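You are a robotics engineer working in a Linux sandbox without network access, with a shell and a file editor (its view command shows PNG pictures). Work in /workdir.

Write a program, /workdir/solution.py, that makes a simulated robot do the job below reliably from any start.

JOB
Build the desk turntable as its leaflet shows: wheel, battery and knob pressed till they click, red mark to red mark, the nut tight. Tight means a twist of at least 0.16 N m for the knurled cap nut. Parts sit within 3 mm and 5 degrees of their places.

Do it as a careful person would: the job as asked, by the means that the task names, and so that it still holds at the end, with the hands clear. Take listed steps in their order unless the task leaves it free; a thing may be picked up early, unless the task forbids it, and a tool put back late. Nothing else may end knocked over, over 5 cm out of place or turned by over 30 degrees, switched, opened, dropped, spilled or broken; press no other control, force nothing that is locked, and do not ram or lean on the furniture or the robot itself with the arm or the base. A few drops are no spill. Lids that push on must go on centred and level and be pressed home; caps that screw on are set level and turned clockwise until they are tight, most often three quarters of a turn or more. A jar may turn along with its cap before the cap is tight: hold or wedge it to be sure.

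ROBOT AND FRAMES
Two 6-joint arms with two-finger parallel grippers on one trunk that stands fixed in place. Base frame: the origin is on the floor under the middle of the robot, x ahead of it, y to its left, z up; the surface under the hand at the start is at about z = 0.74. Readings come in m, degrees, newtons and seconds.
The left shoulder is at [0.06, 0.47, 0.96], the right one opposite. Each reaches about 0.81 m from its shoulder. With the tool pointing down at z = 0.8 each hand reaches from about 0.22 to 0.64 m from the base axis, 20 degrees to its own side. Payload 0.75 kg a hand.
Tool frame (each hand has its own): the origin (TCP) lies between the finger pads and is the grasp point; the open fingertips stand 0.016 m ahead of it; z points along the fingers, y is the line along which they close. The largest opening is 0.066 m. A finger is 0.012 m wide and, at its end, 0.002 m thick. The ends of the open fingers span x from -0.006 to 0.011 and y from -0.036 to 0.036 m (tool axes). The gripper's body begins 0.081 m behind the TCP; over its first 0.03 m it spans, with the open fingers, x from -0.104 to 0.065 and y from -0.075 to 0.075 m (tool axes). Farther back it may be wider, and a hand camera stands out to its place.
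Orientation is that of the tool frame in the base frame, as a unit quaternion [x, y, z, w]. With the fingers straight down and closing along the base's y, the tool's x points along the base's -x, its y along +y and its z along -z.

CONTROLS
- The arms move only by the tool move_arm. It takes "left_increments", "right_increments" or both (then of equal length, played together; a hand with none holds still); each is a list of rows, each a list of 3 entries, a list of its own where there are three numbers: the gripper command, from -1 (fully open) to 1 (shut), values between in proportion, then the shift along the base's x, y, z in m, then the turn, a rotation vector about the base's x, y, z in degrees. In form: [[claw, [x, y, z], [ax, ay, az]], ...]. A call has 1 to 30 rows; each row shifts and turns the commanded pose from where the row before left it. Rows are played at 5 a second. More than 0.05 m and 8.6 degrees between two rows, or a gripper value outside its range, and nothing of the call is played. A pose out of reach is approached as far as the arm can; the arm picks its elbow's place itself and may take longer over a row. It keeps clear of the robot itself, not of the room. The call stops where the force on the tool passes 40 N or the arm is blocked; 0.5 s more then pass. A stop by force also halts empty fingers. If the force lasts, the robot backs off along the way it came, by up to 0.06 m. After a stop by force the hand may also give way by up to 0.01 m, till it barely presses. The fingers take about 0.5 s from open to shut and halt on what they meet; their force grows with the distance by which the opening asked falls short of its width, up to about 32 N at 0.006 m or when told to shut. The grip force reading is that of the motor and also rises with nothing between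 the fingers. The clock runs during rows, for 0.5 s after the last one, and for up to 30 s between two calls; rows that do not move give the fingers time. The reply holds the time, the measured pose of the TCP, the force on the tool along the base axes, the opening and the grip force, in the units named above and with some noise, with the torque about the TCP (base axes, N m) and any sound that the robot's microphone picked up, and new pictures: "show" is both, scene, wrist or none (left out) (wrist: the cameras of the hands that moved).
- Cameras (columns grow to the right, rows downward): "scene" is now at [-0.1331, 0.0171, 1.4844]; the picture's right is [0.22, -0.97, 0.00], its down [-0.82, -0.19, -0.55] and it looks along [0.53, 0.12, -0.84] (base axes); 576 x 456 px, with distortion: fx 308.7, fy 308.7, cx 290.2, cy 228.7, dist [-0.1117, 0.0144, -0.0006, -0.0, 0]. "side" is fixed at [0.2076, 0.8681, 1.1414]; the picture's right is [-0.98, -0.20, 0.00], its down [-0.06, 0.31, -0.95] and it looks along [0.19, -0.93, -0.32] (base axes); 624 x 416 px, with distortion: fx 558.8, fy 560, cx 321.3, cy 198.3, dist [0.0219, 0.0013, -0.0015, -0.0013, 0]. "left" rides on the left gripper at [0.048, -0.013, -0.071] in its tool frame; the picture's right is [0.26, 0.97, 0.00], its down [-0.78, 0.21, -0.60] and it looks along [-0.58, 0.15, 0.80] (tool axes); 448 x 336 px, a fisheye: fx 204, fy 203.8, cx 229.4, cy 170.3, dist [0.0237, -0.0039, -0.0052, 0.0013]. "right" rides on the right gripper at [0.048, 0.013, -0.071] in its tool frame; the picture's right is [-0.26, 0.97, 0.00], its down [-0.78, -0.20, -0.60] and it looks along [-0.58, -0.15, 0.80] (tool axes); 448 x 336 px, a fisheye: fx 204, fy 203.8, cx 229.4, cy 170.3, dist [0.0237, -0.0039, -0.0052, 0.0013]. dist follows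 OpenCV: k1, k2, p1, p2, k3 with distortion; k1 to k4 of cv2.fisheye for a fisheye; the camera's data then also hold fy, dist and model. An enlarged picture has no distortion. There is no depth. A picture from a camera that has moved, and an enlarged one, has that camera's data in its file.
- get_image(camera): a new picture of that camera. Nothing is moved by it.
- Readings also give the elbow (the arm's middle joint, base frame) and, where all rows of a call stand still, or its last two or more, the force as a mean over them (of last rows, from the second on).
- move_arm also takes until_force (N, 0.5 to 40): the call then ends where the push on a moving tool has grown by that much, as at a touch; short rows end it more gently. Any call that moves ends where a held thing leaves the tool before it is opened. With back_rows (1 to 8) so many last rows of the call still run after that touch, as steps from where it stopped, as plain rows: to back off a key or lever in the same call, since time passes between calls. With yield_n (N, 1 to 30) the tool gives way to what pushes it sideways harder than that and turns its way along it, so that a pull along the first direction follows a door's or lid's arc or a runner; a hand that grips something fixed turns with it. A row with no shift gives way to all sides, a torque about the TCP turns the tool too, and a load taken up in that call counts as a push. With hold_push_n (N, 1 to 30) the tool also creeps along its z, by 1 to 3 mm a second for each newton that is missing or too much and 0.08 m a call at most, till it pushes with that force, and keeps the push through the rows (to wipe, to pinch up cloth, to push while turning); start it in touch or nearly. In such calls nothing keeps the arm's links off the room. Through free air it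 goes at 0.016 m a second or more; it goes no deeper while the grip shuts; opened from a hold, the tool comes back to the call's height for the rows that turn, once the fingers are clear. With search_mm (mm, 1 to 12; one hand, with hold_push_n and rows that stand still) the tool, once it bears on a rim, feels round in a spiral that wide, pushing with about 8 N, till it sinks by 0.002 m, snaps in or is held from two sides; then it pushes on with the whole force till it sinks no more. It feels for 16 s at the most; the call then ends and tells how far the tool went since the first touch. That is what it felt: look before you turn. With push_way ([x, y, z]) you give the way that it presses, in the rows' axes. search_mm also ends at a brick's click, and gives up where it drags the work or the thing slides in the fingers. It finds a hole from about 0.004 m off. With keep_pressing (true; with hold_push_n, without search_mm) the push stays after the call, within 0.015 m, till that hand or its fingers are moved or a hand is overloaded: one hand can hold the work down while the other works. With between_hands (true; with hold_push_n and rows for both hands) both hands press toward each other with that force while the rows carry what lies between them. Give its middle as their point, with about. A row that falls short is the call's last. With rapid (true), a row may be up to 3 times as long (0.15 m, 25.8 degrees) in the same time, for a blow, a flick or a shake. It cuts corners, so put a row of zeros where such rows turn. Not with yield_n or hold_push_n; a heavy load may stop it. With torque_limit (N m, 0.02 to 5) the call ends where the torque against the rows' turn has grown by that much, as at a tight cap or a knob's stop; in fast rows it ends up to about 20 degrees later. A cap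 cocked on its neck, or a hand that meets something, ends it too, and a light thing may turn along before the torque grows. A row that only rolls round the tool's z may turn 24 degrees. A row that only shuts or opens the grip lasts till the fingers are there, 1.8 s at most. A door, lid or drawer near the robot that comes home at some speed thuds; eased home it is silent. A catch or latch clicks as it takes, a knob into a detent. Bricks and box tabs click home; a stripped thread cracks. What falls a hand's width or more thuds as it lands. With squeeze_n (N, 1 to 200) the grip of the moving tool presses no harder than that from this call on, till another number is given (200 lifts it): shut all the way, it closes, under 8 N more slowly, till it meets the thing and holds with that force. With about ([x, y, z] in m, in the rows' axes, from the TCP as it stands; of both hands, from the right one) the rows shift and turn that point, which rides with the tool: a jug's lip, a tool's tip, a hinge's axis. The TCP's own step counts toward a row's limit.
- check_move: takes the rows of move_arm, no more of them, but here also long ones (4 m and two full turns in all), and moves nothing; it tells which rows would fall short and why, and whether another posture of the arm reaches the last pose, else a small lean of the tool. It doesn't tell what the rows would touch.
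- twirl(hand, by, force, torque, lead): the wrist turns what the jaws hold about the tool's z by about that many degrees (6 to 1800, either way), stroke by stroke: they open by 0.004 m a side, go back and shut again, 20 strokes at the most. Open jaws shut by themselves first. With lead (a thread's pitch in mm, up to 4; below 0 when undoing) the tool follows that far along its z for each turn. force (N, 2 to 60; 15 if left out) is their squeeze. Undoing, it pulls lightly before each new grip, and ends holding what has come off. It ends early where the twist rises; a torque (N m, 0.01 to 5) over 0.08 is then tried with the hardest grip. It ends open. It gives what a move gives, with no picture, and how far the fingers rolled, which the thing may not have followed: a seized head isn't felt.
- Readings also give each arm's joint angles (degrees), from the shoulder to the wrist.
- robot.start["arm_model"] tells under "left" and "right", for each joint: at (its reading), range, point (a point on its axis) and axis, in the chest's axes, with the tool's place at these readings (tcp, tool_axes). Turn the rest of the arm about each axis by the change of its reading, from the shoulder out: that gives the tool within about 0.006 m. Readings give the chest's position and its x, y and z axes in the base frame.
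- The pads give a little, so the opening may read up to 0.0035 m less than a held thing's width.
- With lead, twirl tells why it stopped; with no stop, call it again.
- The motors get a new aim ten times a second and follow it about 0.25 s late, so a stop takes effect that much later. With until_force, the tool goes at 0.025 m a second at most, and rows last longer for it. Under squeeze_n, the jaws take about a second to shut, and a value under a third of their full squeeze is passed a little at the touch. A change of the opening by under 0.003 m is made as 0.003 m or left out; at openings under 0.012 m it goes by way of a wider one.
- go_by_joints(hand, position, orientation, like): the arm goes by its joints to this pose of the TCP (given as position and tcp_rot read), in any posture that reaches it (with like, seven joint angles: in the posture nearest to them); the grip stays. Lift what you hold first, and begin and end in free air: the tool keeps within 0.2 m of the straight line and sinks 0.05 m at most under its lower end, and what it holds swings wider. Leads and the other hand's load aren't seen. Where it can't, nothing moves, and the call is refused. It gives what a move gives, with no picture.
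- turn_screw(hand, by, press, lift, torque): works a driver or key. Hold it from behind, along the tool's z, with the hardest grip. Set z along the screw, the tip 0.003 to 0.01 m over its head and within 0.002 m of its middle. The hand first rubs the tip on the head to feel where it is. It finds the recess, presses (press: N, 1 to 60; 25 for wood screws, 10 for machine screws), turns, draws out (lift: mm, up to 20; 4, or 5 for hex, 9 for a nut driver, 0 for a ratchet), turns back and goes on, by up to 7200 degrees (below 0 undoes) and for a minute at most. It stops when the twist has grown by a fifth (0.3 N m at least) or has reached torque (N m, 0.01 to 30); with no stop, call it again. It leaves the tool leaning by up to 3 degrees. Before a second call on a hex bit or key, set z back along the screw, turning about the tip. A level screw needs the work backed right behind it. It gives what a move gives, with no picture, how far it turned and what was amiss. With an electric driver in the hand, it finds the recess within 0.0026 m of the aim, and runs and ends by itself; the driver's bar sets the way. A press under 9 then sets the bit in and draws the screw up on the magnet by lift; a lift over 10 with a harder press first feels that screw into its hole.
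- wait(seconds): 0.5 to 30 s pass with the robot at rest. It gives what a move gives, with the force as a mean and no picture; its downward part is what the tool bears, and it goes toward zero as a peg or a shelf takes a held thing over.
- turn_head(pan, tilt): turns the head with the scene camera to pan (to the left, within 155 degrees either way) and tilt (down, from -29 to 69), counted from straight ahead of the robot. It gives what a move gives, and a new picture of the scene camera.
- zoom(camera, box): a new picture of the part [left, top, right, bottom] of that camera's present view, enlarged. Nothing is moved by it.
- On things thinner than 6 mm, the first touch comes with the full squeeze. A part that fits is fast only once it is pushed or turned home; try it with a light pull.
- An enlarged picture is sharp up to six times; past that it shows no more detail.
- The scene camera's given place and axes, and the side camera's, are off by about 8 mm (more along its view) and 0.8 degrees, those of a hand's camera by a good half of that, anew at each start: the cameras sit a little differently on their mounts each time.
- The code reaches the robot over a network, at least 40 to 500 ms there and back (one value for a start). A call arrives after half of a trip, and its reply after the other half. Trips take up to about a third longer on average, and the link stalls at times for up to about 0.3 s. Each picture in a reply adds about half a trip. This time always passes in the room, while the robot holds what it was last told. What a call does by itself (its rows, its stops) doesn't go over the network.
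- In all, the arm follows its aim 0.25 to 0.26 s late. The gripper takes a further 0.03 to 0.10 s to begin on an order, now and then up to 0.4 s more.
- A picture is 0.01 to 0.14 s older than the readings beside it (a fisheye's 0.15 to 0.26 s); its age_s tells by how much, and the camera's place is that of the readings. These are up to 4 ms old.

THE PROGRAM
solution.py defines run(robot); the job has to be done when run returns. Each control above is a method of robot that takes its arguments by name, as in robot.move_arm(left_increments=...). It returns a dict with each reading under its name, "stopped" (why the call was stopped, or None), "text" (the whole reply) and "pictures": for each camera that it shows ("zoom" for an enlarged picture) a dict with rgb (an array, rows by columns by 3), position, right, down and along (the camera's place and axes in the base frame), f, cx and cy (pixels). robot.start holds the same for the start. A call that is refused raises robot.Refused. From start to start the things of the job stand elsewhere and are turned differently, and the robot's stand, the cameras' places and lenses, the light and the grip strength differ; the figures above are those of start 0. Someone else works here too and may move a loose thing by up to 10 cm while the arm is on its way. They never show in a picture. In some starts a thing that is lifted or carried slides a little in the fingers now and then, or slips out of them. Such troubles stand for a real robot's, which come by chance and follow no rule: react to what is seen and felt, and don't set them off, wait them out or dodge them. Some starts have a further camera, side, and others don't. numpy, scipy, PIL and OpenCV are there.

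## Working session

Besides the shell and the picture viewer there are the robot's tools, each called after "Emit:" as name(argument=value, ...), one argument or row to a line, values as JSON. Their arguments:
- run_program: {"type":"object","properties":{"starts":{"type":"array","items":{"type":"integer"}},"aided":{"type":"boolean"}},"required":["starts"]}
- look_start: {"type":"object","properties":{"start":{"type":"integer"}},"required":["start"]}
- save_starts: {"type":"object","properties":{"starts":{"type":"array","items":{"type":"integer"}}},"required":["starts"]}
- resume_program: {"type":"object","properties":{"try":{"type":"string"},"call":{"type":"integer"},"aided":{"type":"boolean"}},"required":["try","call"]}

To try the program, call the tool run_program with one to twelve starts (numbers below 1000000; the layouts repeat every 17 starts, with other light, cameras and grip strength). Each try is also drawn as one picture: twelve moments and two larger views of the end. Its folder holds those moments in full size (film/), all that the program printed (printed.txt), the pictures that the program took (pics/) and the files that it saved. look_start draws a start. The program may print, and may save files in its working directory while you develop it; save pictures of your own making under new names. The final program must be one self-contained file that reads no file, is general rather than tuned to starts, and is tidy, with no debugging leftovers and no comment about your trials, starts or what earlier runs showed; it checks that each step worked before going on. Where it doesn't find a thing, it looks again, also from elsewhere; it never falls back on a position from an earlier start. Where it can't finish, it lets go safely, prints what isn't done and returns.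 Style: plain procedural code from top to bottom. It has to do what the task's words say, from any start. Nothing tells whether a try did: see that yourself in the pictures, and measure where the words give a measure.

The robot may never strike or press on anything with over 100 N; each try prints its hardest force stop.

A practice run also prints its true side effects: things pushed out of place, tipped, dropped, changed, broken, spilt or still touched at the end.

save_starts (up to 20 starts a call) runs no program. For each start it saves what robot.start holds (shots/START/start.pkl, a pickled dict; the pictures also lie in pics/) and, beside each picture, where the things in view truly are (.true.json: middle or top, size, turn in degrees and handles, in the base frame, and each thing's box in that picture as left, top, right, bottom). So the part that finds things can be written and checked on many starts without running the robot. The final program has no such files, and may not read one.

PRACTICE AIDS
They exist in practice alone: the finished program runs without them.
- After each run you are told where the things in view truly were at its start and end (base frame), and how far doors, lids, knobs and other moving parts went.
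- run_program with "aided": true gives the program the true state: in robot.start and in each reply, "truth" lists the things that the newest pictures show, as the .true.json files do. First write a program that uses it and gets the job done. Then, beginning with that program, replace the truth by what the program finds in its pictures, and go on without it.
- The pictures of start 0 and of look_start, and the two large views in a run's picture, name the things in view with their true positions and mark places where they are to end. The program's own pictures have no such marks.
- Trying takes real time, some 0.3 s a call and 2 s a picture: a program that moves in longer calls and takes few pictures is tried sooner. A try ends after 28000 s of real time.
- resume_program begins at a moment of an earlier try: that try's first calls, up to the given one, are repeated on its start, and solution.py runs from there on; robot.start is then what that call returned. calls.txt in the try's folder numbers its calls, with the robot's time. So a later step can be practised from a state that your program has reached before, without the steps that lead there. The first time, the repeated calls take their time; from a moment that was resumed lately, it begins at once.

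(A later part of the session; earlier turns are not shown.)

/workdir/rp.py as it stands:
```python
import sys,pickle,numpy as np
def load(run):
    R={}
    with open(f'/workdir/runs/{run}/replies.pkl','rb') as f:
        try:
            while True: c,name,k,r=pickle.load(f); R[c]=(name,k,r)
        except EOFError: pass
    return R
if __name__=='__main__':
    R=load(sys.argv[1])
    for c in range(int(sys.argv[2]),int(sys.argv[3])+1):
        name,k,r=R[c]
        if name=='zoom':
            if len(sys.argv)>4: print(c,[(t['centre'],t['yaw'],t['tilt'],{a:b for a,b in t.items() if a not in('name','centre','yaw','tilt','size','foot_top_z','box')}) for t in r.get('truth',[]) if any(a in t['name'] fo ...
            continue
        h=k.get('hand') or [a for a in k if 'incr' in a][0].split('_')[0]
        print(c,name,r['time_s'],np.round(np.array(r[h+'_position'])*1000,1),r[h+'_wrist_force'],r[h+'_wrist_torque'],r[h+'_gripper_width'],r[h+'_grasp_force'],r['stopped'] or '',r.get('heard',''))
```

Emit:
run_program(
  starts=[34,35,37,38,40,43,46,47,48,49],
  aided=true,
)

```text
start 34: the program ran to its end; ended at 1806 s after 987 calls; force stops 0; side effects: none; picture: runs/019_start34/film.png
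truly, at the start (base frame, m): turntable base middle [0.54, 0.07, 0.781], turned -92.0 degrees; roller middle [0.498, 0.353, 0.752], turned -3.0 degrees; roller middle [0.425, 0.349, 0.752], turned 26.0 degrees; roller middle [0.439, 0.22, 0.753], turned 10.0 degrees; brass bearing middle [0.367, 0.147, 0.754], turned -140.0 degrees; stepper motor middle [0.395, 0.082, 0.76], turned -71.0 degrees; dotted platter middle [0.503, -0.162, 0.755], turned -92.0 degrees; wheel guard middle [0.373, -0.143, 0.768], turned -143.0 degrees; drive wheel middle [0.315, -0.06, 0.747], turned 167.0 degrees; knurled cap nut middle [0.288, -0.01, 0.748], turned 14.0 degrees; battery pack middle [0.385, 0.009, 0.751], turned -29.0 degrees; speed knob middle [0.303, 0.171, 0.75], turned 161.0 degrees; roller holder middle [0.485, 0.28, 0.756], turned -86.0 degrees; white plug middle [0.3, -0.329, 0.746], turned 0.0 degrees; white plug middle [0.346, -0.329, 0.746], turned 0.0 degrees; green plug middle [0.405, -0.329, 0.745], turned 0.0 degrees
truly, at the end (base frame, m): turntable base middle [0.371, 0.075, 0.781], turned -52.0 degrees; roller middle [0.312, 0.15, 0.77], turned -52.0 degrees; roller middle [0.392, 0.118, 0.77], turned 8.0 degrees; roller middle [0.325, 0.063, 0.77], turned 68.0 degrees; brass bearing middle [0.343, 0.111, 0.769], turned -150.0 degrees; stepper motor middle [0.396, 0.044, 0.768], turned 38.0 degrees; dotted platter middle [0.343, 0.111, 0.797], turned -55.0 degrees; wheel guard middle [0.402, 0.036, 0.783], turned -52.0 degrees; drive wheel middle [0.396, 0.044, 0.786], turned 132.0 degrees; knurled cap nut middle [0.344, 0.11, 0.82], turned -15.0 degrees; battery pack middle [0.453, 0.012, 0.763], turned -51.0 degrees; speed knob middle [0.396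, -0.033, 0.765], turned -161.0 degrees; white lead middle [0.323, -0.444, 0.743]; blue plug middle [0.3, -0.584, 0.745], turned 0.0 degrees; blue plug middle [0.346, -0.584, 0.745], turned 0.0 degrees; copper heat sink middle [0.458, 0.55, 0.757], turned -84.0 degrees
Not done: the nut is not tight.
done 11 cpu 78 calls 987 t 1805.5 real 2519

start 35: the program ran to its end; ended at 2047 s after 1229 calls; force stops 0; side effects: none; picture: runs/019_start35/film.png
truly, at the start (base frame, m): turntable base middle [0.5, 0.032, 0.781], turned -78.0 degrees; roller middle [0.489, 0.256, 0.764], turned -30.0 degrees; roller middle [0.349, 0.093, 0.752], turned 148.0 degrees; roller middle [0.444, 0.256, 0.764], turned -12.0 degrees; brass bearing middle [0.358, 0.183, 0.754], turned 6.0 degrees; stepper motor middle [0.35, 0.234, 0.76], turned -71.0 degrees; dotted platter middle [0.505, -0.222, 0.755], turned -102.0 degrees; wheel guard middle [0.317, -0.039, 0.768], turned -76.0 degrees; drive wheel middle [0.244, 0.205, 0.747], turned -89.0 degrees; knurled cap nut middle [0.242, 0.264, 0.748], turned 97.0 degrees; battery pack middle [0.325, -0.111, 0.751], turned 120.0 degrees; speed knob middle [0.275, -0.172, 0.75], turned -175.0 degrees; roller holder middle [0.486, 0.231, 0.756], turned -88.0 degrees; green plug middle [0.355, -0.379, 0.745], turned 0.0 degrees; white plug middle [0.296, -0.379, 0.746], turned 0.0 degrees; green plug middle [0.401, -0.379, 0.745], turned 0.0 degrees
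truly, at the end (base frame, m): turntable base middle [0.352, 0.032, 0.781], turned -70.0 degrees; roller middle [0.386, 0.065, 0.77], turned -10.0 degrees; roller middle [0.32, 0.12, 0.77], turned 109.0 degrees; roller middle [0.303, 0.036, 0.77], turned -131.0 degrees; brass bearing middle [0.337, 0.074, 0.769], turned 25.0 degrees; stepper motor middle [0.365, -0.006, 0.768], turned -70.0 degrees; dotted platter middle [0.336, 0.074, 0.797], turned -72.0 degrees; wheel guard middle [0.368, -0.016, 0.783], turned -71.0 degrees; drive wheel middle [0.365, -0.006, 0.786], turned -20.0 degrees; knurled cap nut middle [0.336, 0.074, 0.82], turned 16.0 degrees; battery pack middle [0.409, -0.054, 0.764], turned -71.0 degrees; speed knob middle [0.34, -0.079, 0.765], turned -155.0 degrees; copper heat sink middle [0.408, 0.5, 0.757], turned -84.0 degrees; white lead middle [0.273, -0.493, 0.743]; laser module middle [0.408, 0.57, 0.761], turned -90.0 degrees; green lead middle [0.378, -0.493, 0.743]
The turntable is built.
done 11 cpu 61 calls 1229 t 2046.5 real 2982

start 37: the program ran to its end; ended at 2009 s after 1396 calls; force stops 0; side effects: none; picture: runs/019_start37/film.png
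truly, at the start (base frame, m): turntable base middle [0.493, 0.116, 0.781], turned -92.0 degrees; roller middle [0.273, 0.14, 0.752], turned 128.0 degrees; roller middle [0.34, 0.108, 0.752], turned -111.0 degrees; roller middle [0.349, 0.27, 0.764], turned -52.0 degrees; brass bearing middle [0.35, 0.39, 0.754], turned -129.0 degrees; stepper motor middle [0.359, -0.001, 0.76], turned -82.0 degrees; dotted platter middle [0.447, -0.149, 0.755], turned 161.0 degrees; wheel guard middle [0.325, 0.048, 0.768], turned -90.0 degrees; drive wheel middle [0.245, 0.207, 0.747], turned -145.0 degrees; knurled cap nut middle [0.269, -0.017, 0.748], turned 116.0 degrees; battery pack middle [0.302, -0.151, 0.751], turned 116.0 degrees; speed knob middle [0.262, -0.086, 0.75], turned 27.0 degrees; roller holder middle [0.389, 0.3, 0.756], turned -85.0 degrees; green plug middle [0.355, -0.279, 0.745], turned 0.0 degrees; white plug middle [0.296, -0.279, 0.746], turned 0.0 degrees; green plug middle [0.401, -0.279, 0.745], turned 0.0 degrees
truly, at the end (base frame, m): turntable base middle [0.321, 0.07, 0.781], turned -94.0 degrees; roller middle [0.278, 0.092, 0.77], turned -154.0 degrees; roller middle [0.327, 0.164, 0.77], turned -94.0 degrees; roller middle [0.366, 0.086, 0.77], turned -34.0 degrees; brass bearing middle [0.324, 0.114, 0.769], turned -156.0 degrees; stepper motor middle [0.318, 0.029, 0.768], turned -94.0 degrees; dotted platter middle [0.324, 0.114, 0.797], turned -126.0 degrees; wheel guard middle [0.317, 0.02, 0.783], turned -94.0 degrees; drive wheel middle [0.318, 0.029, 0.786], turned 138.0 degrees; knurled cap nut middle [0.324, 0.115, 0.82], turned 57.0 degrees; battery pack middle [0.473, 0.204, 0.755], turned -60.0 degrees; speed knob middle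 [0.266, -0.027, 0.765], turned 42.0 degrees; blue plug middle [0.296, -0.534, 0.745], turned 0.0 degrees; red plug middle [0.355, -0.534, 0.746], turned 0.0 degrees; blue plug middle [0.25, -0.534, 0.745], turned 0.0 degrees; red plug middle [0.401, -0.534, 0.746], turned 0.0 degrees
Not done: the battery is not fitted.
done 10 cpu 85 calls 1396 t 2009.0 real 2957

start 38: the program ran to its end; ended at 2191 s after 1287 calls; force stops 0; side effects: none; picture: runs/019_start38/film.png
truly, at the start (base frame, m): turntable base middle [0.566, 0.008, 0.781], turned -90.0 degrees; roller middle [0.61, 0.177, 0.764], turned 145.0 degrees; roller middle [0.493, 0.17, 0.764], turned 58.0 degrees; roller middle [0.44, 0.242, 0.752], turned -133.0 degrees; brass bearing middle [0.306, 0.173, 0.754], turned 122.0 degrees; stepper motor middle [0.349, 0.003, 0.76], turned -89.0 degrees; dotted platter middle [0.59, -0.273, 0.755], turned 101.0 degrees; wheel guard middle [0.423, -0.02, 0.768], turned -36.0 degrees; drive wheel middle [0.436, 0.097, 0.747], turned 172.0 degrees; knurled cap nut middle [0.405, -0.214, 0.748], turned 159.0 degrees; battery pack middle [0.445, -0.155, 0.751], turned 82.0 degrees; speed knob middle [0.317, -0.174, 0.75], turned -130.0 degrees; white plug middle [0.346, -0.429, 0.746], turned 0.0 degrees; green plug middle [0.405, -0.429, 0.745], turned 0.0 degrees; white plug middle [0.3, -0.429, 0.746], turned 0.0 degrees; roller holder middle [0.523, 0.185, 0.756], turned -90.0 degrees
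truly, at the end (base frame, m): turntable base middle [0.395, -0.075, 0.781], turned -52.0 degrees; roller middle [0.349, -0.085, 0.77], turned 69.0 degrees; roller middle [0.416, -0.032, 0.77], turned 8.0 degrees; roller middle [0.336, 0.0, 0.77], turned 128.0 degrees; brass bearing middle [0.367, -0.039, 0.769], turned 98.0 degrees; stepper motor middle [0.42, -0.106, 0.768], turned -142.0 degrees; dotted platter middle [0.367, -0.039, 0.797], turned 117.0 degrees; wheel guard middle [0.426, -0.114, 0.783], turned -52.0 degrees; drive wheel middle [0.42, -0.106, 0.786], turned 101.0 degrees; knurled cap nut middle [0.367, -0.039, 0.82], turned -73.0 degrees; battery pack middle [0.381, -0.275, 0.755], turned -90.0 degrees; speed knob middle [0.419, -0.183, 0.765], turned -91.0 degrees; white plug middle [0.3, -0.429, 0.746], turned 0.0 degrees; white lead middle [0.323, -0.544, 0.743]; white plug middle [0.346, -0.429, 0.746], turned 0.0 degrees; green plug middle [0.405, -0.429, 0.745], turned 0.0 degrees
Not done: the battery is not fitted.
done 10 cpu 91 calls 1287 t 2190.7 real 3055

start 40: the program ran to its end; ended at 1044 s after 578 calls; force stops 0; side effects: none; picture: runs/019_start40/film.png
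truly, at the start (base frame, m): turntable base middle [0.537, 0.007, 0.781], turned -89.0 degrees; roller middle [0.456, 0.242, 0.751], turned 17.0 degrees; roller middle [0.382, 0.248, 0.752], turned 151.0 degrees; roller middle [0.302, 0.188, 0.752], turned -103.0 degrees; brass bearing middle [0.413, -0.01, 0.754], turned -4.0 degrees; stepper motor middle [0.361, -0.223, 0.76], turned 15.0 degrees; dotted platter middle [0.532, -0.262, 0.755], turned -38.0 degrees; wheel guard middle [0.345, -0.112, 0.768], turned 85.0 degrees; drive wheel middle [0.401, 0.122, 0.747], turned 141.0 degrees; knurled cap nut middle [0.339, 0.018, 0.748], turned -88.0 degrees; battery pack middle [0.368, -0.319, 0.751], turned 42.0 degrees; speed knob middle [0.424, 0.041, 0.75], turned -110.0 degrees; roller holder middle [0.561, 0.201, 0.756], turned -88.0 degrees; copper heat sink middle [0.458, 0.45, 0.757], turned -84.0 degrees; white plug middle [0.346, -0.429, 0.746], turned 0.0 degrees; turntable leaflet middle [0.777, -0.035, 0.873], turned -91.0 degrees
truly, at the end (base frame, m): turntable base middle [0.359, 0.019, 0.781], turned -63.0 degrees; roller middle [0.312, 0.017, 0.77], turned 57.0 degrees; roller middle [0.316, 0.103, 0.77], turned 117.0 degrees; roller middle [0.388, 0.057, 0.77], turned -3.0 degrees; brass bearing middle [0.338, 0.059, 0.769], turned -76.0 degrees; stepper motor middle [0.378, -0.017, 0.768], turned 27.0 degrees; dotted platter middle [0.338, 0.059, 0.797], turned -19.0 degrees; wheel guard middle [0.382, -0.025, 0.783], turned -63.0 degrees; drive wheel middle [0.378, -0.017, 0.786], turned -165.0 degrees; knurled cap nut middle [0.339, 0.059, 0.82], turned -128.0 degrees; battery pack middle [0.368, -0.319, 0.751], turned 42.0 degrees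; speed knob middle [0.362, -0.092, 0.765], turned -66.0 degrees; white plug middle [0.3, -0.429, 0.746], turned 0.0 degrees; white lead middle [0.323, -0.543, 0.743]; white plug middle [0.346, -0.429, 0.746], turned 0.0 degrees; green plug middle [0.405, -0.429, 0.745], turned 0.0 degrees
Not done: the battery is not fitted.
done 10 cpu 61 calls 578 t 1043.4 real 1370

start 43: the program ran to its end; ended at 2089 s after 1496 calls; force stops 0; side effects: none; picture: runs/019_start43/film.png
truly, at the start (base frame, m): turntable base middle [0.484, -0.009, 0.781], turned -81.0 degrees; roller middle [0.325, -0.019, 0.752], turned -98.0 degrees; roller middle [0.51, 0.236, 0.752], turned 71.0 degrees; roller middle [0.296, 0.061, 0.752], turned 167.0 degrees; brass bearing middle [0.337, 0.227, 0.754], turned -109.0 degrees; stepper motor middle [0.303, 0.132, 0.76], turned 114.0 degrees; dotted platter middle [0.498, -0.281, 0.755], turned -9.0 degrees; wheel guard middle [0.328, -0.12, 0.768], turned -80.0 degrees; drive wheel middle [0.262, 0.234, 0.747], turned -52.0 degrees; knurled cap nut middle [0.267, 0.011, 0.748], turned -41.0 degrees; battery pack middle [0.316, -0.183, 0.751], turned -106.0 degrees; speed knob middle [0.317, -0.249, 0.75], turned -159.0 degrees; roller holder middle [0.473, 0.185, 0.756], turned -90.0 degrees; green plug middle [0.355, -0.429, 0.745], turned 0.0 degrees; white plug middle [0.296, -0.429, 0.746], turned 0.0 degrees; green plug middle [0.401, -0.429, 0.745], turned 0.0 degrees
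truly, at the end (base frame, m): turntable base middle [0.364, -0.098, 0.781], turned -65.0 degrees; roller middle [0.323, -0.012, 0.77], turned -64.0 degrees; roller middle [0.316, -0.098, 0.77], turned 55.0 degrees; roller middle [0.394, -0.061, 0.77], turned 175.0 degrees; brass bearing middle [0.344, -0.057, 0.769], turned -64.0 degrees; stepper motor middle [0.38, -0.134, 0.768], turned 115.0 degrees; dotted platter middle [0.344, -0.057, 0.797], turned 4.0 degrees; wheel guard middle [0.384, -0.143, 0.783], turned -65.0 degrees; drive wheel middle [0.38, -0.134, 0.786], turned 151.0 degrees; knurled cap nut middle [0.344, -0.057, 0.82], turned -32.0 degrees; battery pack middle [0.462, -0.271, 0.755], turned -150.0 degrees; speed knob middle [0.363, -0.209, 0.765], turned -104.0 degrees; white plug middle [0.296, -0.429, 0.746], turned 0.0 degrees; laser module middle [0.408, 0.52, 0.761], turned -90.0 degrees; green plug middle [0.355, -0.429, 0.745], turned 0.0 degrees; white lead middle [0.273, -0.543, 0.743]
Not done: the battery is not fitted.
done 10 cpu 62 calls 1496 t 2088.7 real 3195

start 46: the program ran to its end; ended at 2290 s after 1545 calls; force stops 0; side effects: none; picture: runs/019_start46/film.png
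truly, at the start (base frame, m): turntable base middle [0.543, 0.002, 0.781], turned -80.0 degrees; roller middle [0.386, 0.203, 0.752], turned 67.0 degrees; roller middle [0.541, 0.237, 0.752], turned -74.0 degrees; roller middle [0.415, 0.253, 0.752], turned 29.0 degrees; brass bearing middle [0.318, 0.225, 0.754], turned -114.0 degrees; stepper motor middle [0.31, 0.032, 0.76], turned 114.0 degrees; dotted platter middle [0.433, -0.288, 0.755], turned 158.0 degrees; wheel guard middle [0.312, -0.111, 0.768], turned 39.0 degrees; drive wheel middle [0.414, 0.034, 0.747], turned 8.0 degrees; knurled cap nut middle [0.405, -0.104, 0.748], turned 86.0 degrees; battery pack middle [0.29, -0.201, 0.751], turned -179.0 degrees; speed knob middle [0.625, -0.174, 0.75], turned 173.0 degrees; roller holder middle [0.523, 0.185, 0.756], turned -90.0 degrees; copper heat sink middle [0.458, 0.45, 0.757], turned -84.0 degrees
truly, at the end (base frame, m): turntable base middle [0.378, 0.023, 0.781], turned -70.0 degrees; roller middle [0.331, 0.027, 0.77], turned 50.0 degrees; roller middle [0.411, 0.056, 0.77], turned -10.0 degrees; roller middle [0.346, 0.111, 0.77], turned -70.0 degrees; brass bearing middle [0.363, 0.065, 0.769], turned -143.0 degrees; stepper motor middle [0.392, -0.015, 0.768], turned 110.0 degrees; dotted platter middle [0.363, 0.065, 0.797], turned -143.0 degrees; wheel guard middle [0.395, -0.024, 0.783], turned -70.0 degrees; drive wheel middle [0.392, -0.015, 0.786], turned -14.0 degrees; knurled cap nut middle [0.363, 0.065, 0.82], turned -112.0 degrees; battery pack middle [0.428, -0.198, 0.755], turned -150.0 degrees; speed knob middle [0.367, -0.088, 0.765], turned -117.0 degrees; white lead middle [0.323, -0.544, 0.743]; white plug middle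 [0.3, -0.429, 0.746], turned 0.0 degrees; white plug middle [0.346, -0.429, 0.746], turned 0.0 degrees; green plug middle [0.405, -0.429, 0.745], turned 0.0 degrees
Not done: the battery is not fitted.
done 10 cpu 55 calls 1545 t 2289.8 real 3253

start 47: the program ran to its end; ended at 2410 s after 1616 calls; force stops 0; side effects: none; picture: runs/019_start47/film.png
truly, at the start (base frame, m): turntable base middle [0.551, -0.027, 0.781], turned -81.0 degrees; roller middle [0.309, 0.129, 0.752], turned -130.0 degrees; roller middle [0.62, 0.216, 0.751], turned -122.0 degrees; roller middle [0.53, 0.11, 0.752], turned 45.0 degrees; brass bearing middle [0.33, 0.221, 0.754], turned -108.0 degrees; stepper motor middle [0.361, -0.11, 0.76], turned 180.0 degrees; dotted platter middle [0.535, -0.285, 0.755], turned 139.0 degrees; wheel guard middle [0.364, -0.226, 0.768], turned -67.0 degrees; drive wheel middle [0.338, 0.019, 0.747], turned 2.0 degrees; knurled cap nut middle [0.4, -0.054, 0.748], turned 78.0 degrees; battery pack middle [0.411, 0.08, 0.751], turned 31.0 degrees; speed knob middle [0.285, -0.187, 0.75], turned -84.0 degrees; roller holder middle [0.562, 0.176, 0.756], turned -105.0 degrees; white plug middle [0.346, -0.429, 0.746], turned 0.0 degrees; white plug middle [0.3, -0.429, 0.746], turned 0.0 degrees; green plug middle [0.405, -0.429, 0.745], turned 0.0 degrees
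truly, at the end (base frame, m): turntable base middle [0.365, 0.003, 0.781], turned -83.0 degrees; roller middle [0.406, 0.028, 0.77], turned -23.0 degrees; roller middle [0.32, 0.017, 0.77], turned 37.0 degrees; roller middle [0.353, 0.096, 0.77], turned 97.0 degrees; brass bearing middle [0.359, 0.048, 0.769], turned -96.0 degrees; stepper motor middle [0.37, -0.037, 0.768], turned 97.0 degrees; dotted platter middle [0.359, 0.048, 0.797], turned 131.0 degrees; wheel guard middle [0.371, -0.047, 0.783], turned -83.0 degrees; drive wheel middle [0.37, -0.037, 0.786], turned -23.0 degrees; knurled cap nut middle [0.359, 0.047, 0.82], turned 159.0 degrees; battery pack middle [0.316, -0.203, 0.755], turned 59.0 degrees; speed knob middle [0.329, -0.102, 0.765], turned -59.0 degrees; white lead middle [0.323, -0.543, 0.743]; white plug middle [0.3, -0.429, 0.746], turned 0.0 degrees; white plug middle [0.346, -0.429, 0.746], turned 0.0 degrees; green plug middle [0.405, -0.429, 0.745], turned 0.0 degrees
Not done: the battery is not fitted.
done 10 cpu 77 calls 1616 t 2410.2 real 3522

start 48: the program ran to its end; ended at 1529 s after 1083 calls; force stops 0; side effects: none; picture: runs/019_start48/film.png
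truly, at the start (base frame, m): turntable base middle [0.548, -0.017, 0.781], turned 76.0 degrees; roller middle [0.567, 0.248, 0.752], turned -123.0 degrees; roller middle [0.306, 0.104, 0.752], turned -148.0 degrees; roller middle [0.405, 0.185, 0.752], turned -100.0 degrees; brass bearing middle [0.313, 0.219, 0.754], turned -89.0 degrees; stepper motor middle [0.441, -0.233, 0.76], turned -85.0 degrees; dotted platter middle [0.59, -0.314, 0.755], turned 0.0 degrees; wheel guard middle [0.379, -0.167, 0.768], turned -86.0 degrees; drive wheel middle [0.377, 0.054, 0.747], turned 65.0 degrees; knurled cap nut middle [0.353, -0.252, 0.748], turned 175.0 degrees; battery pack middle [0.459, -0.316, 0.751], turned 111.0 degrees; speed knob middle [0.288, -0.006, 0.75], turned -20.0 degrees; roller holder middle [0.523, 0.185, 0.756], turned -90.0 degrees; white plug middle [0.3, -0.429, 0.746], turned 0.0 degrees; white plug middle [0.346, -0.429, 0.746], turned 0.0 degrees; green plug middle [0.405, -0.429, 0.745], turned 0.0 degrees
truly, at the end (base frame, m): turntable base middle [0.399, 0.003, 0.781], turned 73.0 degrees; roller middle [0.352, -0.003, 0.77], turned 133.0 degrees; roller middle [0.372, -0.088, 0.77], turned -107.0 degrees; roller middle [0.436, -0.029, 0.77], turned -167.0 degrees; brass bearing middle [0.386, -0.04, 0.769], turned 173.0 degrees; stepper motor middle [0.411, 0.042, 0.768], turned -107.0 degrees; dotted platter middle [0.386, -0.04, 0.797], turned -19.0 degrees; wheel guard middle [0.379, -0.167, 0.768], turned -86.0 degrees; drive wheel middle [0.411, 0.042, 0.786], turned 65.0 degrees; knurled cap nut middle [0.384, 0.021, 0.798], turned -65.0 degrees; battery pack middle [0.459, -0.316, 0.751], turned 111.0 degrees; speed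 knob middle [0.288, -0.006, 0.75], turned -20.0 degrees; white plug middle [0.3, -0.429, 0.746], turned 0.0 degrees; white lead middle [0.323, -0.544, 0.743]; white plug middle [0.346, -0.429, 0.746], turned 0.0 degrees; green plug middle [0.405, -0.429, 0.745], turned 0.0 degrees
Not done: the nut is not fitted; the guard is not fitted; the knob is not fitted; the battery is not fitted.
done 7 cpu 224 calls 1083 t 1528.6 real 2028

start 49: the program ran to its end; ended at 2001 s after 1136 calls; force stops 0; side effects: none; picture: runs/019_start49/film.png
truly, at the start (base frame, m): turntable base middle [0.473, 0.035, 0.781], turned -90.0 degrees; roller middle [0.347, 0.247, 0.752], turned -178.0 degrees; roller middle [0.585, 0.245, 0.752], turned -117.0 degrees; roller middle [0.522, 0.19, 0.751], turned -114.0 degrees; brass bearing middle [0.279, 0.056, 0.754], turned 26.0 degrees; stepper motor middle [0.332, 0.072, 0.76], turned 20.0 degrees; dotted platter middle [0.52, -0.213, 0.755], turned 32.0 degrees; wheel guard middle [0.27, 0.243, 0.768], turned 162.0 degrees; drive wheel middle [0.305, -0.035, 0.747], turned 70.0 degrees; knurled cap nut middle [0.378, -0.184, 0.748], turned -51.0 degrees; battery pack middle [0.319, -0.13, 0.751], turned -178.0 degrees; speed knob middle [0.314, -0.191, 0.75], turned -50.0 degrees; roller holder middle [0.473, 0.235, 0.756], turned -90.0 degrees; green plug middle [0.401, -0.379, 0.745], turned 0.0 degrees; green plug middle [0.355, -0.379, 0.745], turned 0.0 degrees; white plug middle [0.296, -0.379, 0.746], turned 0.0 degrees
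truly, at the end (base frame, m): turntable base middle [0.335, 0.006, 0.781], turned -51.0 degrees; roller middle [0.276, 0.08, 0.77], turned 129.0 degrees; roller middle [0.289, -0.006, 0.77], turned -111.0 degrees; roller middle [0.357, 0.049, 0.77], turned -171.0 degrees; brass bearing middle [0.307, 0.041, 0.769], turned 54.0 degrees; stepper motor middle [0.36, -0.025, 0.768], turned 39.0 degrees; dotted platter middle [0.306, 0.041, 0.797], turned 52.0 degrees; wheel guard middle [0.27, 0.243, 0.768], turned 162.0 degrees; drive wheel middle [0.36, -0.025, 0.786], turned 46.0 degrees; knurled cap nut middle [0.307, 0.041, 0.82], turned -74.0 degrees; battery pack middle [0.273, -0.245, 0.755], turned 0.0 degrees; speed knob middle [0.314, -0.191, 0.75], turned -50.0 degrees; copper heat sink middle [0.408, 0.5, 0.757], turned -84.0 degrees; white lead middle [0.273, -0.494, 0.743]; green lead middle [0.378, -0.494, 0.743]; laser module middle [0.408, 0.57, 0.761], turned -90.0 degrees
Not done: the nut is not fitted; the guard is not fitted; the knob is not fitted; the battery is not fitted.
done 7 cpu 229 calls 1136 t 2001.0 real 2413
```

```bash
cd /workdir; python3 st.py 019 | tail -24; for s in 34 35 37 40; do echo == $s; n=$(grep -n "advance knob 9$" runs/019_start$s/log.txt | tail -1 | cut -d: -f1); tail -n +$n runs/019_start$s/log.txt | grep -E "advance|= insert|heard|check_seat|plan battery.*None$|EXC|click_home|survey" | cut -c1-150 | head -14; done
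```

```text
  knob 23 [0.7  0.72 0.76 0.77 0.77 0.79] 0.84
  bearing 13 [0.79 0.8  0.81 0.82 0.83 0.83] 0.83
  motor 31 [0.65 0.66 0.67 0.68 0.73 0.73] 0.76
  nut 103 [0.52 0.53 0.54 0.66 0.69 0.71] 0.76
  roller 42 [0.28 0.31 0.62 0.75 0.75 0.75] 0.815
  platter 11 [0.72 0.73 0.74 0.75 0.75 0.76] 0.76
  guard 14 [0.66 0.76 0.77 0.78 0.78 0.8 ] 0.825
base [0.58 0.6  0.6  0.61 0.61 0.61 0.62 0.62 0.62 0.63] 0.73
seat
  roller 60 q 0.59 xy [0.78 0.85 0.95] z [-0.8  -0.3   0.1   0.82  1.8 ] ang [2.55 2.55 2.59]
  motor 10 q 0.71 xy [0.86 0.94 1.43] z [-2.1  -1.56  0.15  1.24  1.6 ] ang [2.63 3.05 3.71]
  bearing 20 q 0.79 xy [0.64 0.64 0.81] z [-0.4  -0.01  0.4   1.04  1.7 ] ang [0.95 1.12 1.2 ]
  platter 10 q 0.85 xy [0.58 0.61 0.85] z [-0.8  -0.71 -0.5  -0.4  -0.4 ] ang [0.45 0.5  0.67]
  guard 10 q 0.75 xy [0.61 0.63 0.67] z [-0.8  -0.71 -0.4  -0.09  0.  ] ang [0.55 1.18 1.39]
pecks
  roller {1: 27, 2: 2, 3: 1}
  motor {1: 6, 3: 1, 4: 1, 5: 1, 7: 1}
  bearing {1: 10}
  wheel {1: 5, 2: 3, 4: 1, 6: 1}
  platter {1: 9, 2: 1}
  nut {1: 10}
  guard {1: 8}
  knob {1: 4, 2: 1, 3: 2, 8: 1}
  battery {-14: 41, 1: 1, 10: 1}
== 34
[ 627 1216.9] advance knob 9
[ 656 1271.7]     = insert  -> <388.9,-34.5,777.5 t14.8 y113>  
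[ 657 1274.1]     heard snap
[ 660 1280.2]     click_home left 9 1
[ 660 1280.2]     = click_home  -> True  
[ 660 1280.2] = advance  -> None  
[ 664 1284.3] = survey  -> None  missing []
[ 664 1284.3] advance battery 10
[ 676 1314.6] = advance  -> None  
[ 680 1318.7] = survey  -> None  missing []
[ 680 1318.7] advance battery 10
[ 804 1508.3]     = insert  -> None  
[ 804 1508.3] = advance  -> None  
[ 808 1513.0] = survey  -> None  missing ['battery']
== 35
[ 533  958.6] advance knob 9
[ 549  991.8]     = insert  -> <359.2,-51.6,776.4 t0.4 y-135>  
[ 550  994.2]     heard snap
[ 553 1000.2]     click_home right 9 1
[ 553 1000.2]     = click_home  -> True  
[ 553 1000.2] = advance  -> None  
[ 557 1004.1] = survey  -> None  missing []
[ 557 1004.1] advance battery 10
[ 572 1042.3] = advance  -> None  
[ 576 1046.0] = survey  -> None  missing []
[ 591 1072.4] = survey  -> None  missing []
[ 591 1072.4] advance battery 10
[ 704 1240.0]     = insert  -> None  
[ 704 1240.0] = advance  -> None  
== 37
[ 496  818.5] advance knob 9
[ 562  903.4]     = insert  -> <270.5,-27.2,776.5 t12.3 y-125>  
[ 563  905.6]     heard snap
[ 566  910.8]     click_home right 9 1
[ 566  910.8]     = click_home  -> True  
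[ 566  910.8] = advance  -> None  
[ 570  914.5] = survey  -> None  missing []
[ 570  914.5] advance battery 10
[ 582  943.4] = advance  -> None  
[ 586  947.2] = survey  -> None  missing []
[ 586  947.2] advance battery 10
[ 711 1103.3]     = insert  -> None  
[ 711 1103.3] = advance  -> None  
[ 715 1107.0] = survey  -> None  missing ['battery']
== 40
[ 459  834.9] advance knob 9
[ 472  862.5]     = insert  -> <358.6,-88.9,775.8 t22.1 y101>  
[ 477  874.7]     heard snap
[ 480  880.7]     click_home left 9 1
[ 480  880.7]     = click_home  -> True  
[ 480  880.7] = advance  -> None  
[ 484  884.8] = survey  -> None  missing []
[ 490  894.7] = survey  -> None  missing []
[ 496  904.8] = survey  -> None  missing []
[ 502  914.9] = survey  -> None  missing []
[ 508  924.9] = survey  -> None  missing []
[ 514  935.0] = survey  -> None  missing []
[ 520  945.0] = survey  -> None  missing []
[ 526  954.9] = survey  -> None  missing []
```

```bash
cd /workdir && W=150 ./lg 019_start35 591 640 | head -50; python3 rp.py 019_start35 600 640 battery 'turntable base' | grep '\[(' | cut -c1-200 | head -8; ./mo 4 0.75 $(ls runs/019_start35/ov/06[0-2]*find_* | head -8)
```

```text
591 survey missing []
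591 plan battery -> {hand=right width=50 pick=<428.8,-197.8,769.0 t0.0 y-60> put=<399.7,-55.8,774.6 t0.3 y-72> place=None cost=0.12} 
591 advance battery 10
591 pick battery <400.4,-58.2,745.6 t0.3 y-72> None
591 plan battery None -> {hand=right width=50 pick=<428.8,-197.8,769.0 t0.0 y-60> put=<399.7,-55.8,774.6 t0.3 y-72> place=None cost=0.12} 
593 travel err[ 0. 2.1 -1.3 -0.1 -0. 0.2] F[ 0.8 -0.3 2.9]
594 inspect battery -> 0.07 [[0.76]] <428.1,-201.7,740.0 t0.2 y-60>
595 glide err[-0.4 0.9 -0.4 -0.2 0. 0. ] F[1.2 1.5 2.2]
595 settle err[-0.4 0.9 -0.4 -0.2 0. 0. ] F[1.2 1.5 2.2]
596 glide err[-0.6 -1.1 -1.6 -0.2 0.1 -0. ] F[0.4 1.3 3.3]
596 settle err[-0.6 -1.1 -1.6 -0.2 0.1 -0. ] F[0.4 1.3 3.3]
597 set_jaws 0 5 w49.0
597 pick -> {hand=right width=50 pick=<426.9,-199.6,769.0 t0.2 y-60> put=<399.7,-55.8,774.6 t0.3 y-72> place=None cost=0.12 pose=<428.1,-201.7,740.0 t
598 glide err[ 0.9 0.6 -0.8 0.2 -0.4 0.2] F[ 4.6 3.4 -4. ]
599 travel err[-0.2 -1.2 -2.6 -0.1 0.1 -0.2] F[0.8 0.3 1.9]
599 mount 10
599 insert 10
600 find_held [[0.75]] [ 1.3 0.2 27.3] z[ 0.1 -0.2 -57.3] w49.0
601 find_base <100.0,25.0,6.0 t0.0 y0> -> . [[0.65]] <345.9,28.0,740.3 t0.5 y-72>
602 glide err[-0.8 0.3 -2.3 -0.1 0. -0. ] F[1.4 3.2 7.8]
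603 glide err[-0.9 -0.3 -1.8 -0.1 0. -0. ] F[ 2.6 3.3 -4.3]
604 glide err[-0.3 -0.3 -0.7 0.1 0.2 0.1] F[-2.6 -2.6 -2.8]
604 settle err[-0.3 -0.3 -0.7 0.1 0.2 0.1] F[-2.6 -2.6 -2.8]
605 glide err[ 0.5 1.1 6.1 0.4 -0.1 0.2] F[-0.6 -1.2 5.5]
606 glide err[-0.6 -0.9 0.3 -0.4 -0. -0.4] F[ 0.1 -1.5 -4.7]
607 find_held [[0.74]] [ 1.3 0.2 27.2] z[ 0.1 -0.2 -57.3] w49.0
608 find_base <100.0,25.0,6.0 t0.0 y0> -> . [[0.65]] <346.3,28.0,740.8 t0.4 y-72>
609 glide err[-0.6 -0.8 1.4 0. -0.2 -0.2] F[-0.6 -0.9 1.4]
610 glide err[-0.9 -0.9 0.1 -0.1 0. 0.4] F[-5.9 -7.9 0.1]
611 glide err[ 0.2 -0.6 0.2 0.1 0. 0.2] F[-6.5 -7.3 0.8]
612 glide err[ 1.2 0.1 1.3 0.1 0. -0.2] F[-4.3 -5.9 1.2]
613 glide err[ 1.6 0.4 1.4 0.1 -0.1 -0.2] F[ 0.3 0.5 -0.2]
614 glide err[ 0.6 -0. -0.8 0.1 0. -0.2] F[ 4.6 4.7 -0.5]
614 settle err[ 0.6 -0. -0.8 0.1 0. -0.2] F[ 4.6 4.7 -0.5]
615 glide err[ 0.1 1.1 4.9 0.5 -0.4 -0.1] F[-1.1 -2.6 6.7]
616 glide err[-1.6 -0.6 -2.5 0. -0.1 -0.1] F[ 3. 4.3 -5.1]
617 find_held [[0.76]] [ 1.3 0.2 27.2] z[ 0. -0.3 -57.3] w49.0
618 find_base <100.0,25.0,6.0 t0.0 y0> -> . [[0.66]] <346.2,27.5,740.8 t0.5 y-72>
619 glide err[-0.8 -0.1 -1.3 -0. -0.2 -0. ] F[-2.8 -4.8 1.5]
620 glide err[-0.1 1.1 2.5 -0.2 -0. -0.1] F[-5.5 -7.2 0.3]
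621 glide err[-0.4 0.4 0.1 -0. -0.2 0. ] F[ 3.9 3.9 -0.1]
622 glide err[-0.4 1.1 2.2 -0. -0. 0. ] F[-5.6 -5.7 0.1]
623 glide err[-0.8 -1.2 -2.6 -0.1 0. 0.1] F[ 1.1 2.4 -0.3]
624 glide err[-1. -2.4 -2.2 -0.2 0.3 0.2] F[-1.8 -1. -3.6]
624 settle err[-1. -2.4 -2.2 -0.2 0.3 0.2] F[-1.8 -1. -3.6]
625 glide err[ 0.5 1.6 5.3 0.5 -0.1 -0. ] F[-8.1 -9.3 8.4]
626 glide err[-0.4 -0.5 -3.7 -0.2 0.1 0.1] F[-1. 0.2 -4.9]
627 find_held [[0.77]] [ 1.2 0.1 27.3] z[ 0.2 -0.1 -57.3] w49.0
628 find_base <100.0,25.0,6.0 t0.0 y0> -> . [[0.63]] <346.0,27.8,740.9 t0.4 y-72>
629 glide err[ 0.2 -0.4 -1.6 -0. 0.2 -0.1] F[-5.8 -6.5 0.5]
600 [([0.35, 0.031, 0.781], -72.0, 0, {}), ([0.404, -0.056, 0.782], -72.0, 0, {})]
601 [([0.35, 0.031, 0.781], -72.0, 0, {}), ([0.404, -0.056, 0.782], -72.0, 0, {})]
607 [([0.35, 0.031, 0.781], -72.0, 0, {}), ([0.404, -0.058, 0.778], -72.0, 0, {})]
608 [([0.35, 0.031, 0.781], -72.0, 0, {}), ([0.404, -0.058, 0.778], -72.0, 0, {})]
617 [([0.35, 0.031, 0.781], -72.0, 0, {}), ([0.403, -0.058, 0.775], -72.0, 0, {})]
618 [([0.35, 0.031, 0.781], -72.0, 0, {}), ([0.403, -0.058, 0.776], -72.0, 0, {})]
627 [([0.35, 0.031, 0.781], -72.0, 0, {}), ([0.404, -0.059, 0.774], -72.0, 0, {})]
628 [([0.35, 0.031, 0.781], -72.0, 0, {}), ([0.404, -0.058, 0.775], -72.0, 0, {})]
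```

View /workdir/v/a.png

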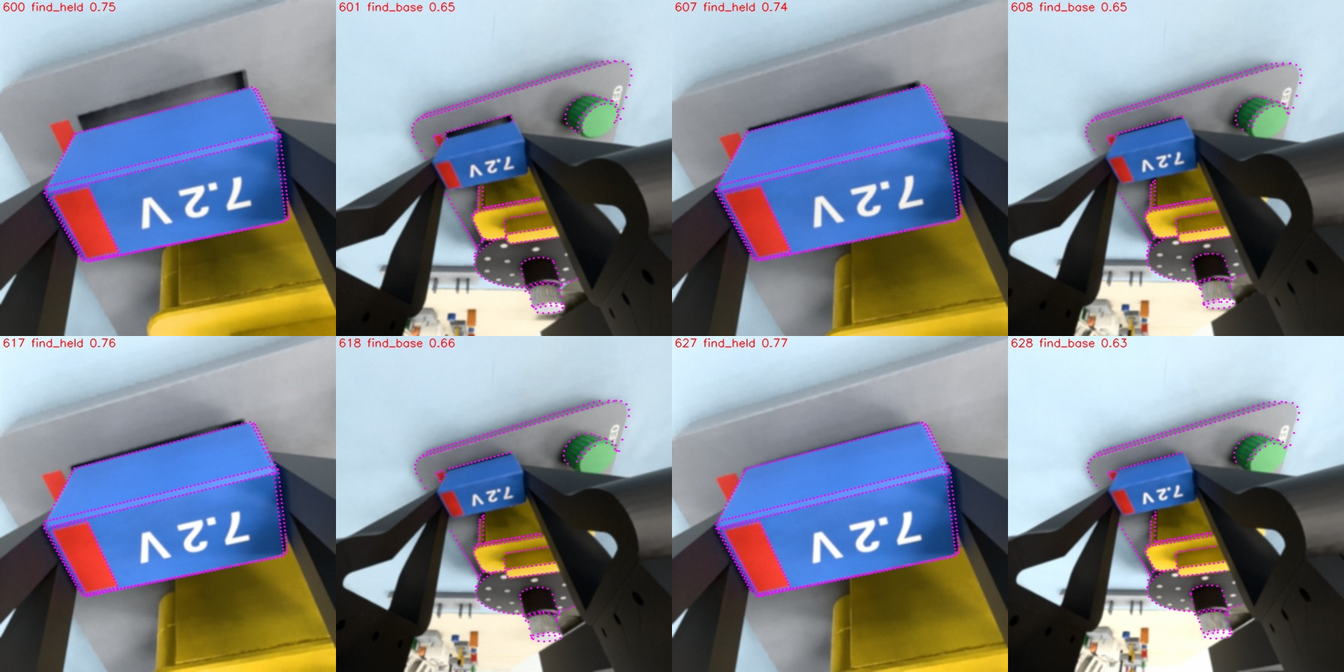

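```bash
cd /workdir && for s in 34 35; do n=$(grep "= insert  -> <" runs/019_start$s/log.txt | tail -1 | sed -E 's/^\[ *([0-9]+).*/\1/'); W=130 ./lg 019_start$s $((n-4)) $((n+8)) | head -22; python3 rp.py 019_start$s $((n-3)) $((n+6)) battery | cut -c1-120; done; for s in 37 38 43 46 47; do echo $s; grep -A400 "insert 10\|insert [a-z]* 10" runs/019_start$s/log.txt | grep "= glide" | grep -oE "err\[[^]]*\] F\[[^]]*\]" | tr -d 'erF[]' | awk '$3>3.2 && $9>3 {printf "%s ", $3}' | cut -c1-300; echo; done
```

```text
975 glide err[-0.8 0.8 -1.3 0. 0.1 -0. ] F[-2.7 1.7 -3.1]
976 glide err[-0.8 0.4 -0.9 0. 0.1 -0. ] F[-4.9 7. -1. ]
977 glide err[ 1.6 -1.5 3.9 -0.3 -0.2 -0.1] F[-6.8 7.8 -0.1]
977 settle err[ 1.6 -1.5 3.9 -0.3 -0.2 -0.1] F[-6.8 7.8 -0.1]
978 glide err[ 0.6 -0.6 1.1 -0.3 -0.2 -0.1] F[ 1.7 -2.7 8. ]
979 glide err[ 0.6 -0.6 2.6 -0.1 -0.2 -0. ] F[-6.8 7.9 5.2]
979 insert -> <447.3,9.8,774.6 t7.8 y128> 
980 heard snap
981 press 12 err[ 0.5 -0.2 1.1 -0.5 -0.4 0.1] F[ 0.7 -0.6 0.1]
982 set_jaws 63.00 4 w63.1
983 glide err[-0. 0.1 -0.9 0.1 0.1 0. ] F[ 5. -6.7 -2.5]
983 click_home 10 2
983 click_home 
983 mount 
983 advance 
983 audit 
984 travel err[ 0.5 -0.1 -1.1 0.2 -0.2 0.2] F[ 0.9 -1. 3.7]
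985 find_base <50.0,0.0,14.0 t0.0 y0> -> . [[0.65]] <366.1,73.9,739.2 t0.2 y-52>
985 check_seat 8 -> (<397.1,34.1,753.0 t1.1 y-52> True) [[0.77]] [-0.5 -0.2 -0.1 -0.9 -0.8 -0.7]
985 audit 
986 glide err[-0. 0.9 -2.2 0.1 0.2 -0.1] F[-0.5 -0.4 -4.5]
976 move_arm 1780.5 [451.4   6.1 785.4] [-4.9, 7.0, -1.0] [0.07, 0.0, 0.01] 0.0491 28.2  
977 move_arm 1782.2 [453.8   4.2 790.3] [-6.8, 7.8, -0.1] [-0.07, -0.03, -0.01] 0.0491 27.9  
978 move_arm 1784.6 [452.8   5.1 778. ] [1.7, -2.7, 8.0] [0.2, 0.22, -0.04] 0.0491 28.1  
979 move_arm 1786.2 [452.8   5.1 777.9] [-6.8, 7.9, 5.2] [0.06, 0.12, 0.03] 0.0491 28.1  
980 move_arm 1788.7 [452.6   5.2 776.1] [11.4, -9.7, 17.5] [-0.04, 0.27, 0.0] 0.0491 28.2  snap
981 move_arm 1790.7 [452.6   5.5 776.5] [0.7, -0.6, 0.1] [0.11, 0.22, 0.01] 0.0491 28.0  
982 move_arm 1792.5 [453.    5.4 776.6] [-1.0, 0.5, 0.5] [0.12, 0.14, -0.02] 0.0631 0.1  
983 move_arm 1794.8 [453.1   5.6 820.7] [5.0, -6.7, -2.5] [0.09, 0.07, 0.03] 0.0631 0.1  
984 move_arm 1801.0 [264.4 168.9 846.3] [0.9, -1.0, 3.7] [0.13, 0.11, 0.05] 0.0631 0.1  
985 [([0.453, 0.012, 0.763], -51.0, 0, {})]
1217 find_base <100.0,25.0,6.0 t0.0 y0> -> . [[0.7]] <349.3,29.9,739.8 t0.0 y-71>
1218 glide err[-0.8 -1.2 -0.2 0. -0. -0.2] F[1.7 1.3 1.2]
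1219 glide err[-0.1 0.1 -0.9 -0.4 0.2 0.1] F[-6.7 -7.8 0.7]
1219 settle err[-0.1 0.1 -0.9 -0.4 0.2 0.1] F[-6.7 -7.8 0.7]
1220 glide err[ 0.5 0.1 1.2 0.1 -0.1 -0.1] F[-1.4 -1.4 7.7]
1221 heard snap
1221 glide err[-0.1 0.5 2.4 0.1 0. -0.1] F[-11.1 -13.2 8.1]
1221 insert -> <405.7,-58.2,774.3 t0.3 y109> 
1222 set_jaws 63.00 4 w63.1
1223 glide err[ 0.1 0.3 -0.7 -0. -0.1 0.1] F[-1. -1.1 -2.9]
1223 click_home 10 2
1223 click_home 
1223 mount 
1223 advance 
1223 audit 
1224 glide err[ 0.3 0.7 -1.4 0.1 0.1 0.3] F[-1.1 -0.6 -3.8]
1226 travel err[-2.7 1.4 -1.9 0.2 0.3 -0.2] F[0.3 0.1 3.8]
1227 find_base <50.0,0.0,14.0 t0.0 y0> -> . [[0.71]] <347.9,29.8,739.3 t0.3 y-71>
1227 check_seat 8 -> (<364.1,-18.2,753.2 t1.0 y-71> True) [[0.75]] [-0.1 -0.1 0. -1. -0.6 0.2]
1227 audit 
1228 glide err[-1.3 0.6 -3.8 0.1 -0.1 0.2] F[ 0.9 0.3 -3.7]
1218 move_arm 2022.6 [406.1 -51.9 784.1] [1.7, 1.3, 1.2] [-0.1, 0.14, -0.03] 0.0491 32.8  
1219 move_arm 2024.2 [406.8 -50.6 783.4] [-6.7, -7.8, 0.7] [0.13, -0.05, 0.02] 0.0491 32.9  
1220 move_arm 2026.2 [407.3 -50.6 776. ] [-1.4, -1.4, 7.7] [-0.24, 0.14, 0.02] 0.0491 32.4  
1221 move_arm 2027.8 [407.5 -50.6 775.7] [-11.1, -13.2, 8.1] [-0.04, -0.03, 0.02] 0.0491 32.5  snap
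1222 move_arm 2029.7 [408.2 -50.1 772.6] [-5.1, -5.6, 2.3] [-0.11, 0.13, -0.02] 0.0631 0.0  
1223 move_arm 2031.8 [408.5 -49.8 816.9] [-1.0, -1.1, -2.9] [0.07, -0.13, 0.0] 0.0631 0.1  
1224 move_arm 2033.6 [409.1 -49.2 902.7] [-1.1, -0.6, -3.8] [0.09, -0.13, 0.02] 0.0631 0.1  
1225 go_by_joints 2036.1 [ 314.5 -490.9 1031.3] [4.7, 0.2, 1.2] [0.01, -0.18, -0.01] 0.0631 0.0  
1226 move_arm 2042.1 [241.3 153.4 848. ] [0.3, 0.1, 3.8] [0.15, 0.08, 0.02] 0.0487 0.1  
1227 [([0.409, -0.054, 0.764], -71.0, 0, {})]
37
8.1 6.9 5.3 5.3 5.5 4.4 7.2 5.2 5.7 6.9 5.5 7. 6.8 7. 8. 6.8 5.5 5.7 7.9 6.2 6.9 7.2 7.2 7.9 5.3 7. 5.5 7.3 7.5 6.1 7.2 5.7 6.4 6. 8. 6.2 6. 7.7 6.6 7.7 7.7 5.9 5.7 5.6 6. 6. 5.8 5.5 5.8 5.5 5.4 7.1 5.7 6.4 5.5 7.4 6.6 6.8 6.5 6.7 4.3 6.2 6.8 6.6 6.8 6.9 4.9 6.7 7. 5.5 7.3 7.9 6.5 7.3 7.8 6.5 7.3 7.

38
5.5 5.8 6. 6.2 5.9 6.6 6.2 5.9 5.7 6.3 7.4 5.6 5.7 7.1 7. 5.5 5.1 5.9 6.8 5.4 5.6 5.2 5.5 7.2 5.8 6.7 6. 6.2 6.3 6. 5.8 5.8 6.8 6. 6.6 6.3 6.4 6.7 7. 7.6 6.2 6.5 5.9 5.5 5.9 5.5 5.5 6.6 5.9 5.7 5.8 5.6 5.3 5.7 5.7 5.2 6.3 5.4 5.3 5.4 5.4 5.2 5.5 5.7 6.3 5.9 5.4 5.7 7. 5.4 6.1 5.5 5.4 5.2 5.8 5.2 5.9

43
5.7 5.7 6.8 6.3 4.8 5.7 4.4 5.1 5.7 6. 4.8 6.7 6.2 6.6 5.4 5.1 5.8 5.2 5.1 5.3 6.5 5.1 6.3 4.9 6.4 6.2 5.2 6.4 4.5 4.9 4.8 5.8 4.6 4.9 5.6 5.7 6.1 5.2 5.4 5.9 5.1 6.5 5.2 4.1 4.8 5.3 5.1 5.9 6.8 5.5 7. 5.6 7.1 4.3 5.2 5.2 6. 5.7 5.4 5.1 5.1 5.7 5.5 5.8 5.9 8. 6.9 5.4 5.6 5.7 7.1 7. 7.1 6.9 5. 7.1 6.

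46
6.9 5.5 5.5 6.9 6. 6.5 5.7 7.5 7.3 6.1 7. 8.1 7.5 5.5 7.1 7. 5.5 5.7 6.7 5.6 5.8 4.8 5.6 5.5 5.2 7. 6. 7.6 6.3 6.9 4.7 7.5 5.9 5.7 6.9 6.1 7.6 7.2 5.8 7.6 7.6 7.2 5.3 7. 4.7 7. 6.9 5.5 5.3 6.4 6.3 6.9 5.1 4.9 6.9 5.6 6.8 5.3 5.4 6.5 5.6 5.5 5.6 5.5 5.4 7.1 6.1 5.7 6.4 6.5 6.6 5.9 6.7 4.1 6.9 6.5 6.6

47
5.4 7.2 6.8 5.5 7.3 6.4 6.9 7. 7.1 7.3 7. 7.3 6.9 7.4 6.8 6.8 6.9 6.8 5.4 6.8 6.9 7. 6.8 6.7 6.7 6.6 6.8 6.6 4.9 6.8 4.4 6.6 4.9 6.4 6.4 5.5 5.6 6.8 7.1 6.9 7.4 7.1 5.2 7.1 5.3 5.7 5.5 5.8 5.5 6.2 5.7 6.1 7.2 5.8 5.9 7.9 5.5 7.1 5.8 7.1 6.1 5.6 5.4 5.3 7.1 7. 5.7 6.2 7.3 6. 6. 6.1 5.2 5.7 6.3 6.3 6.
```

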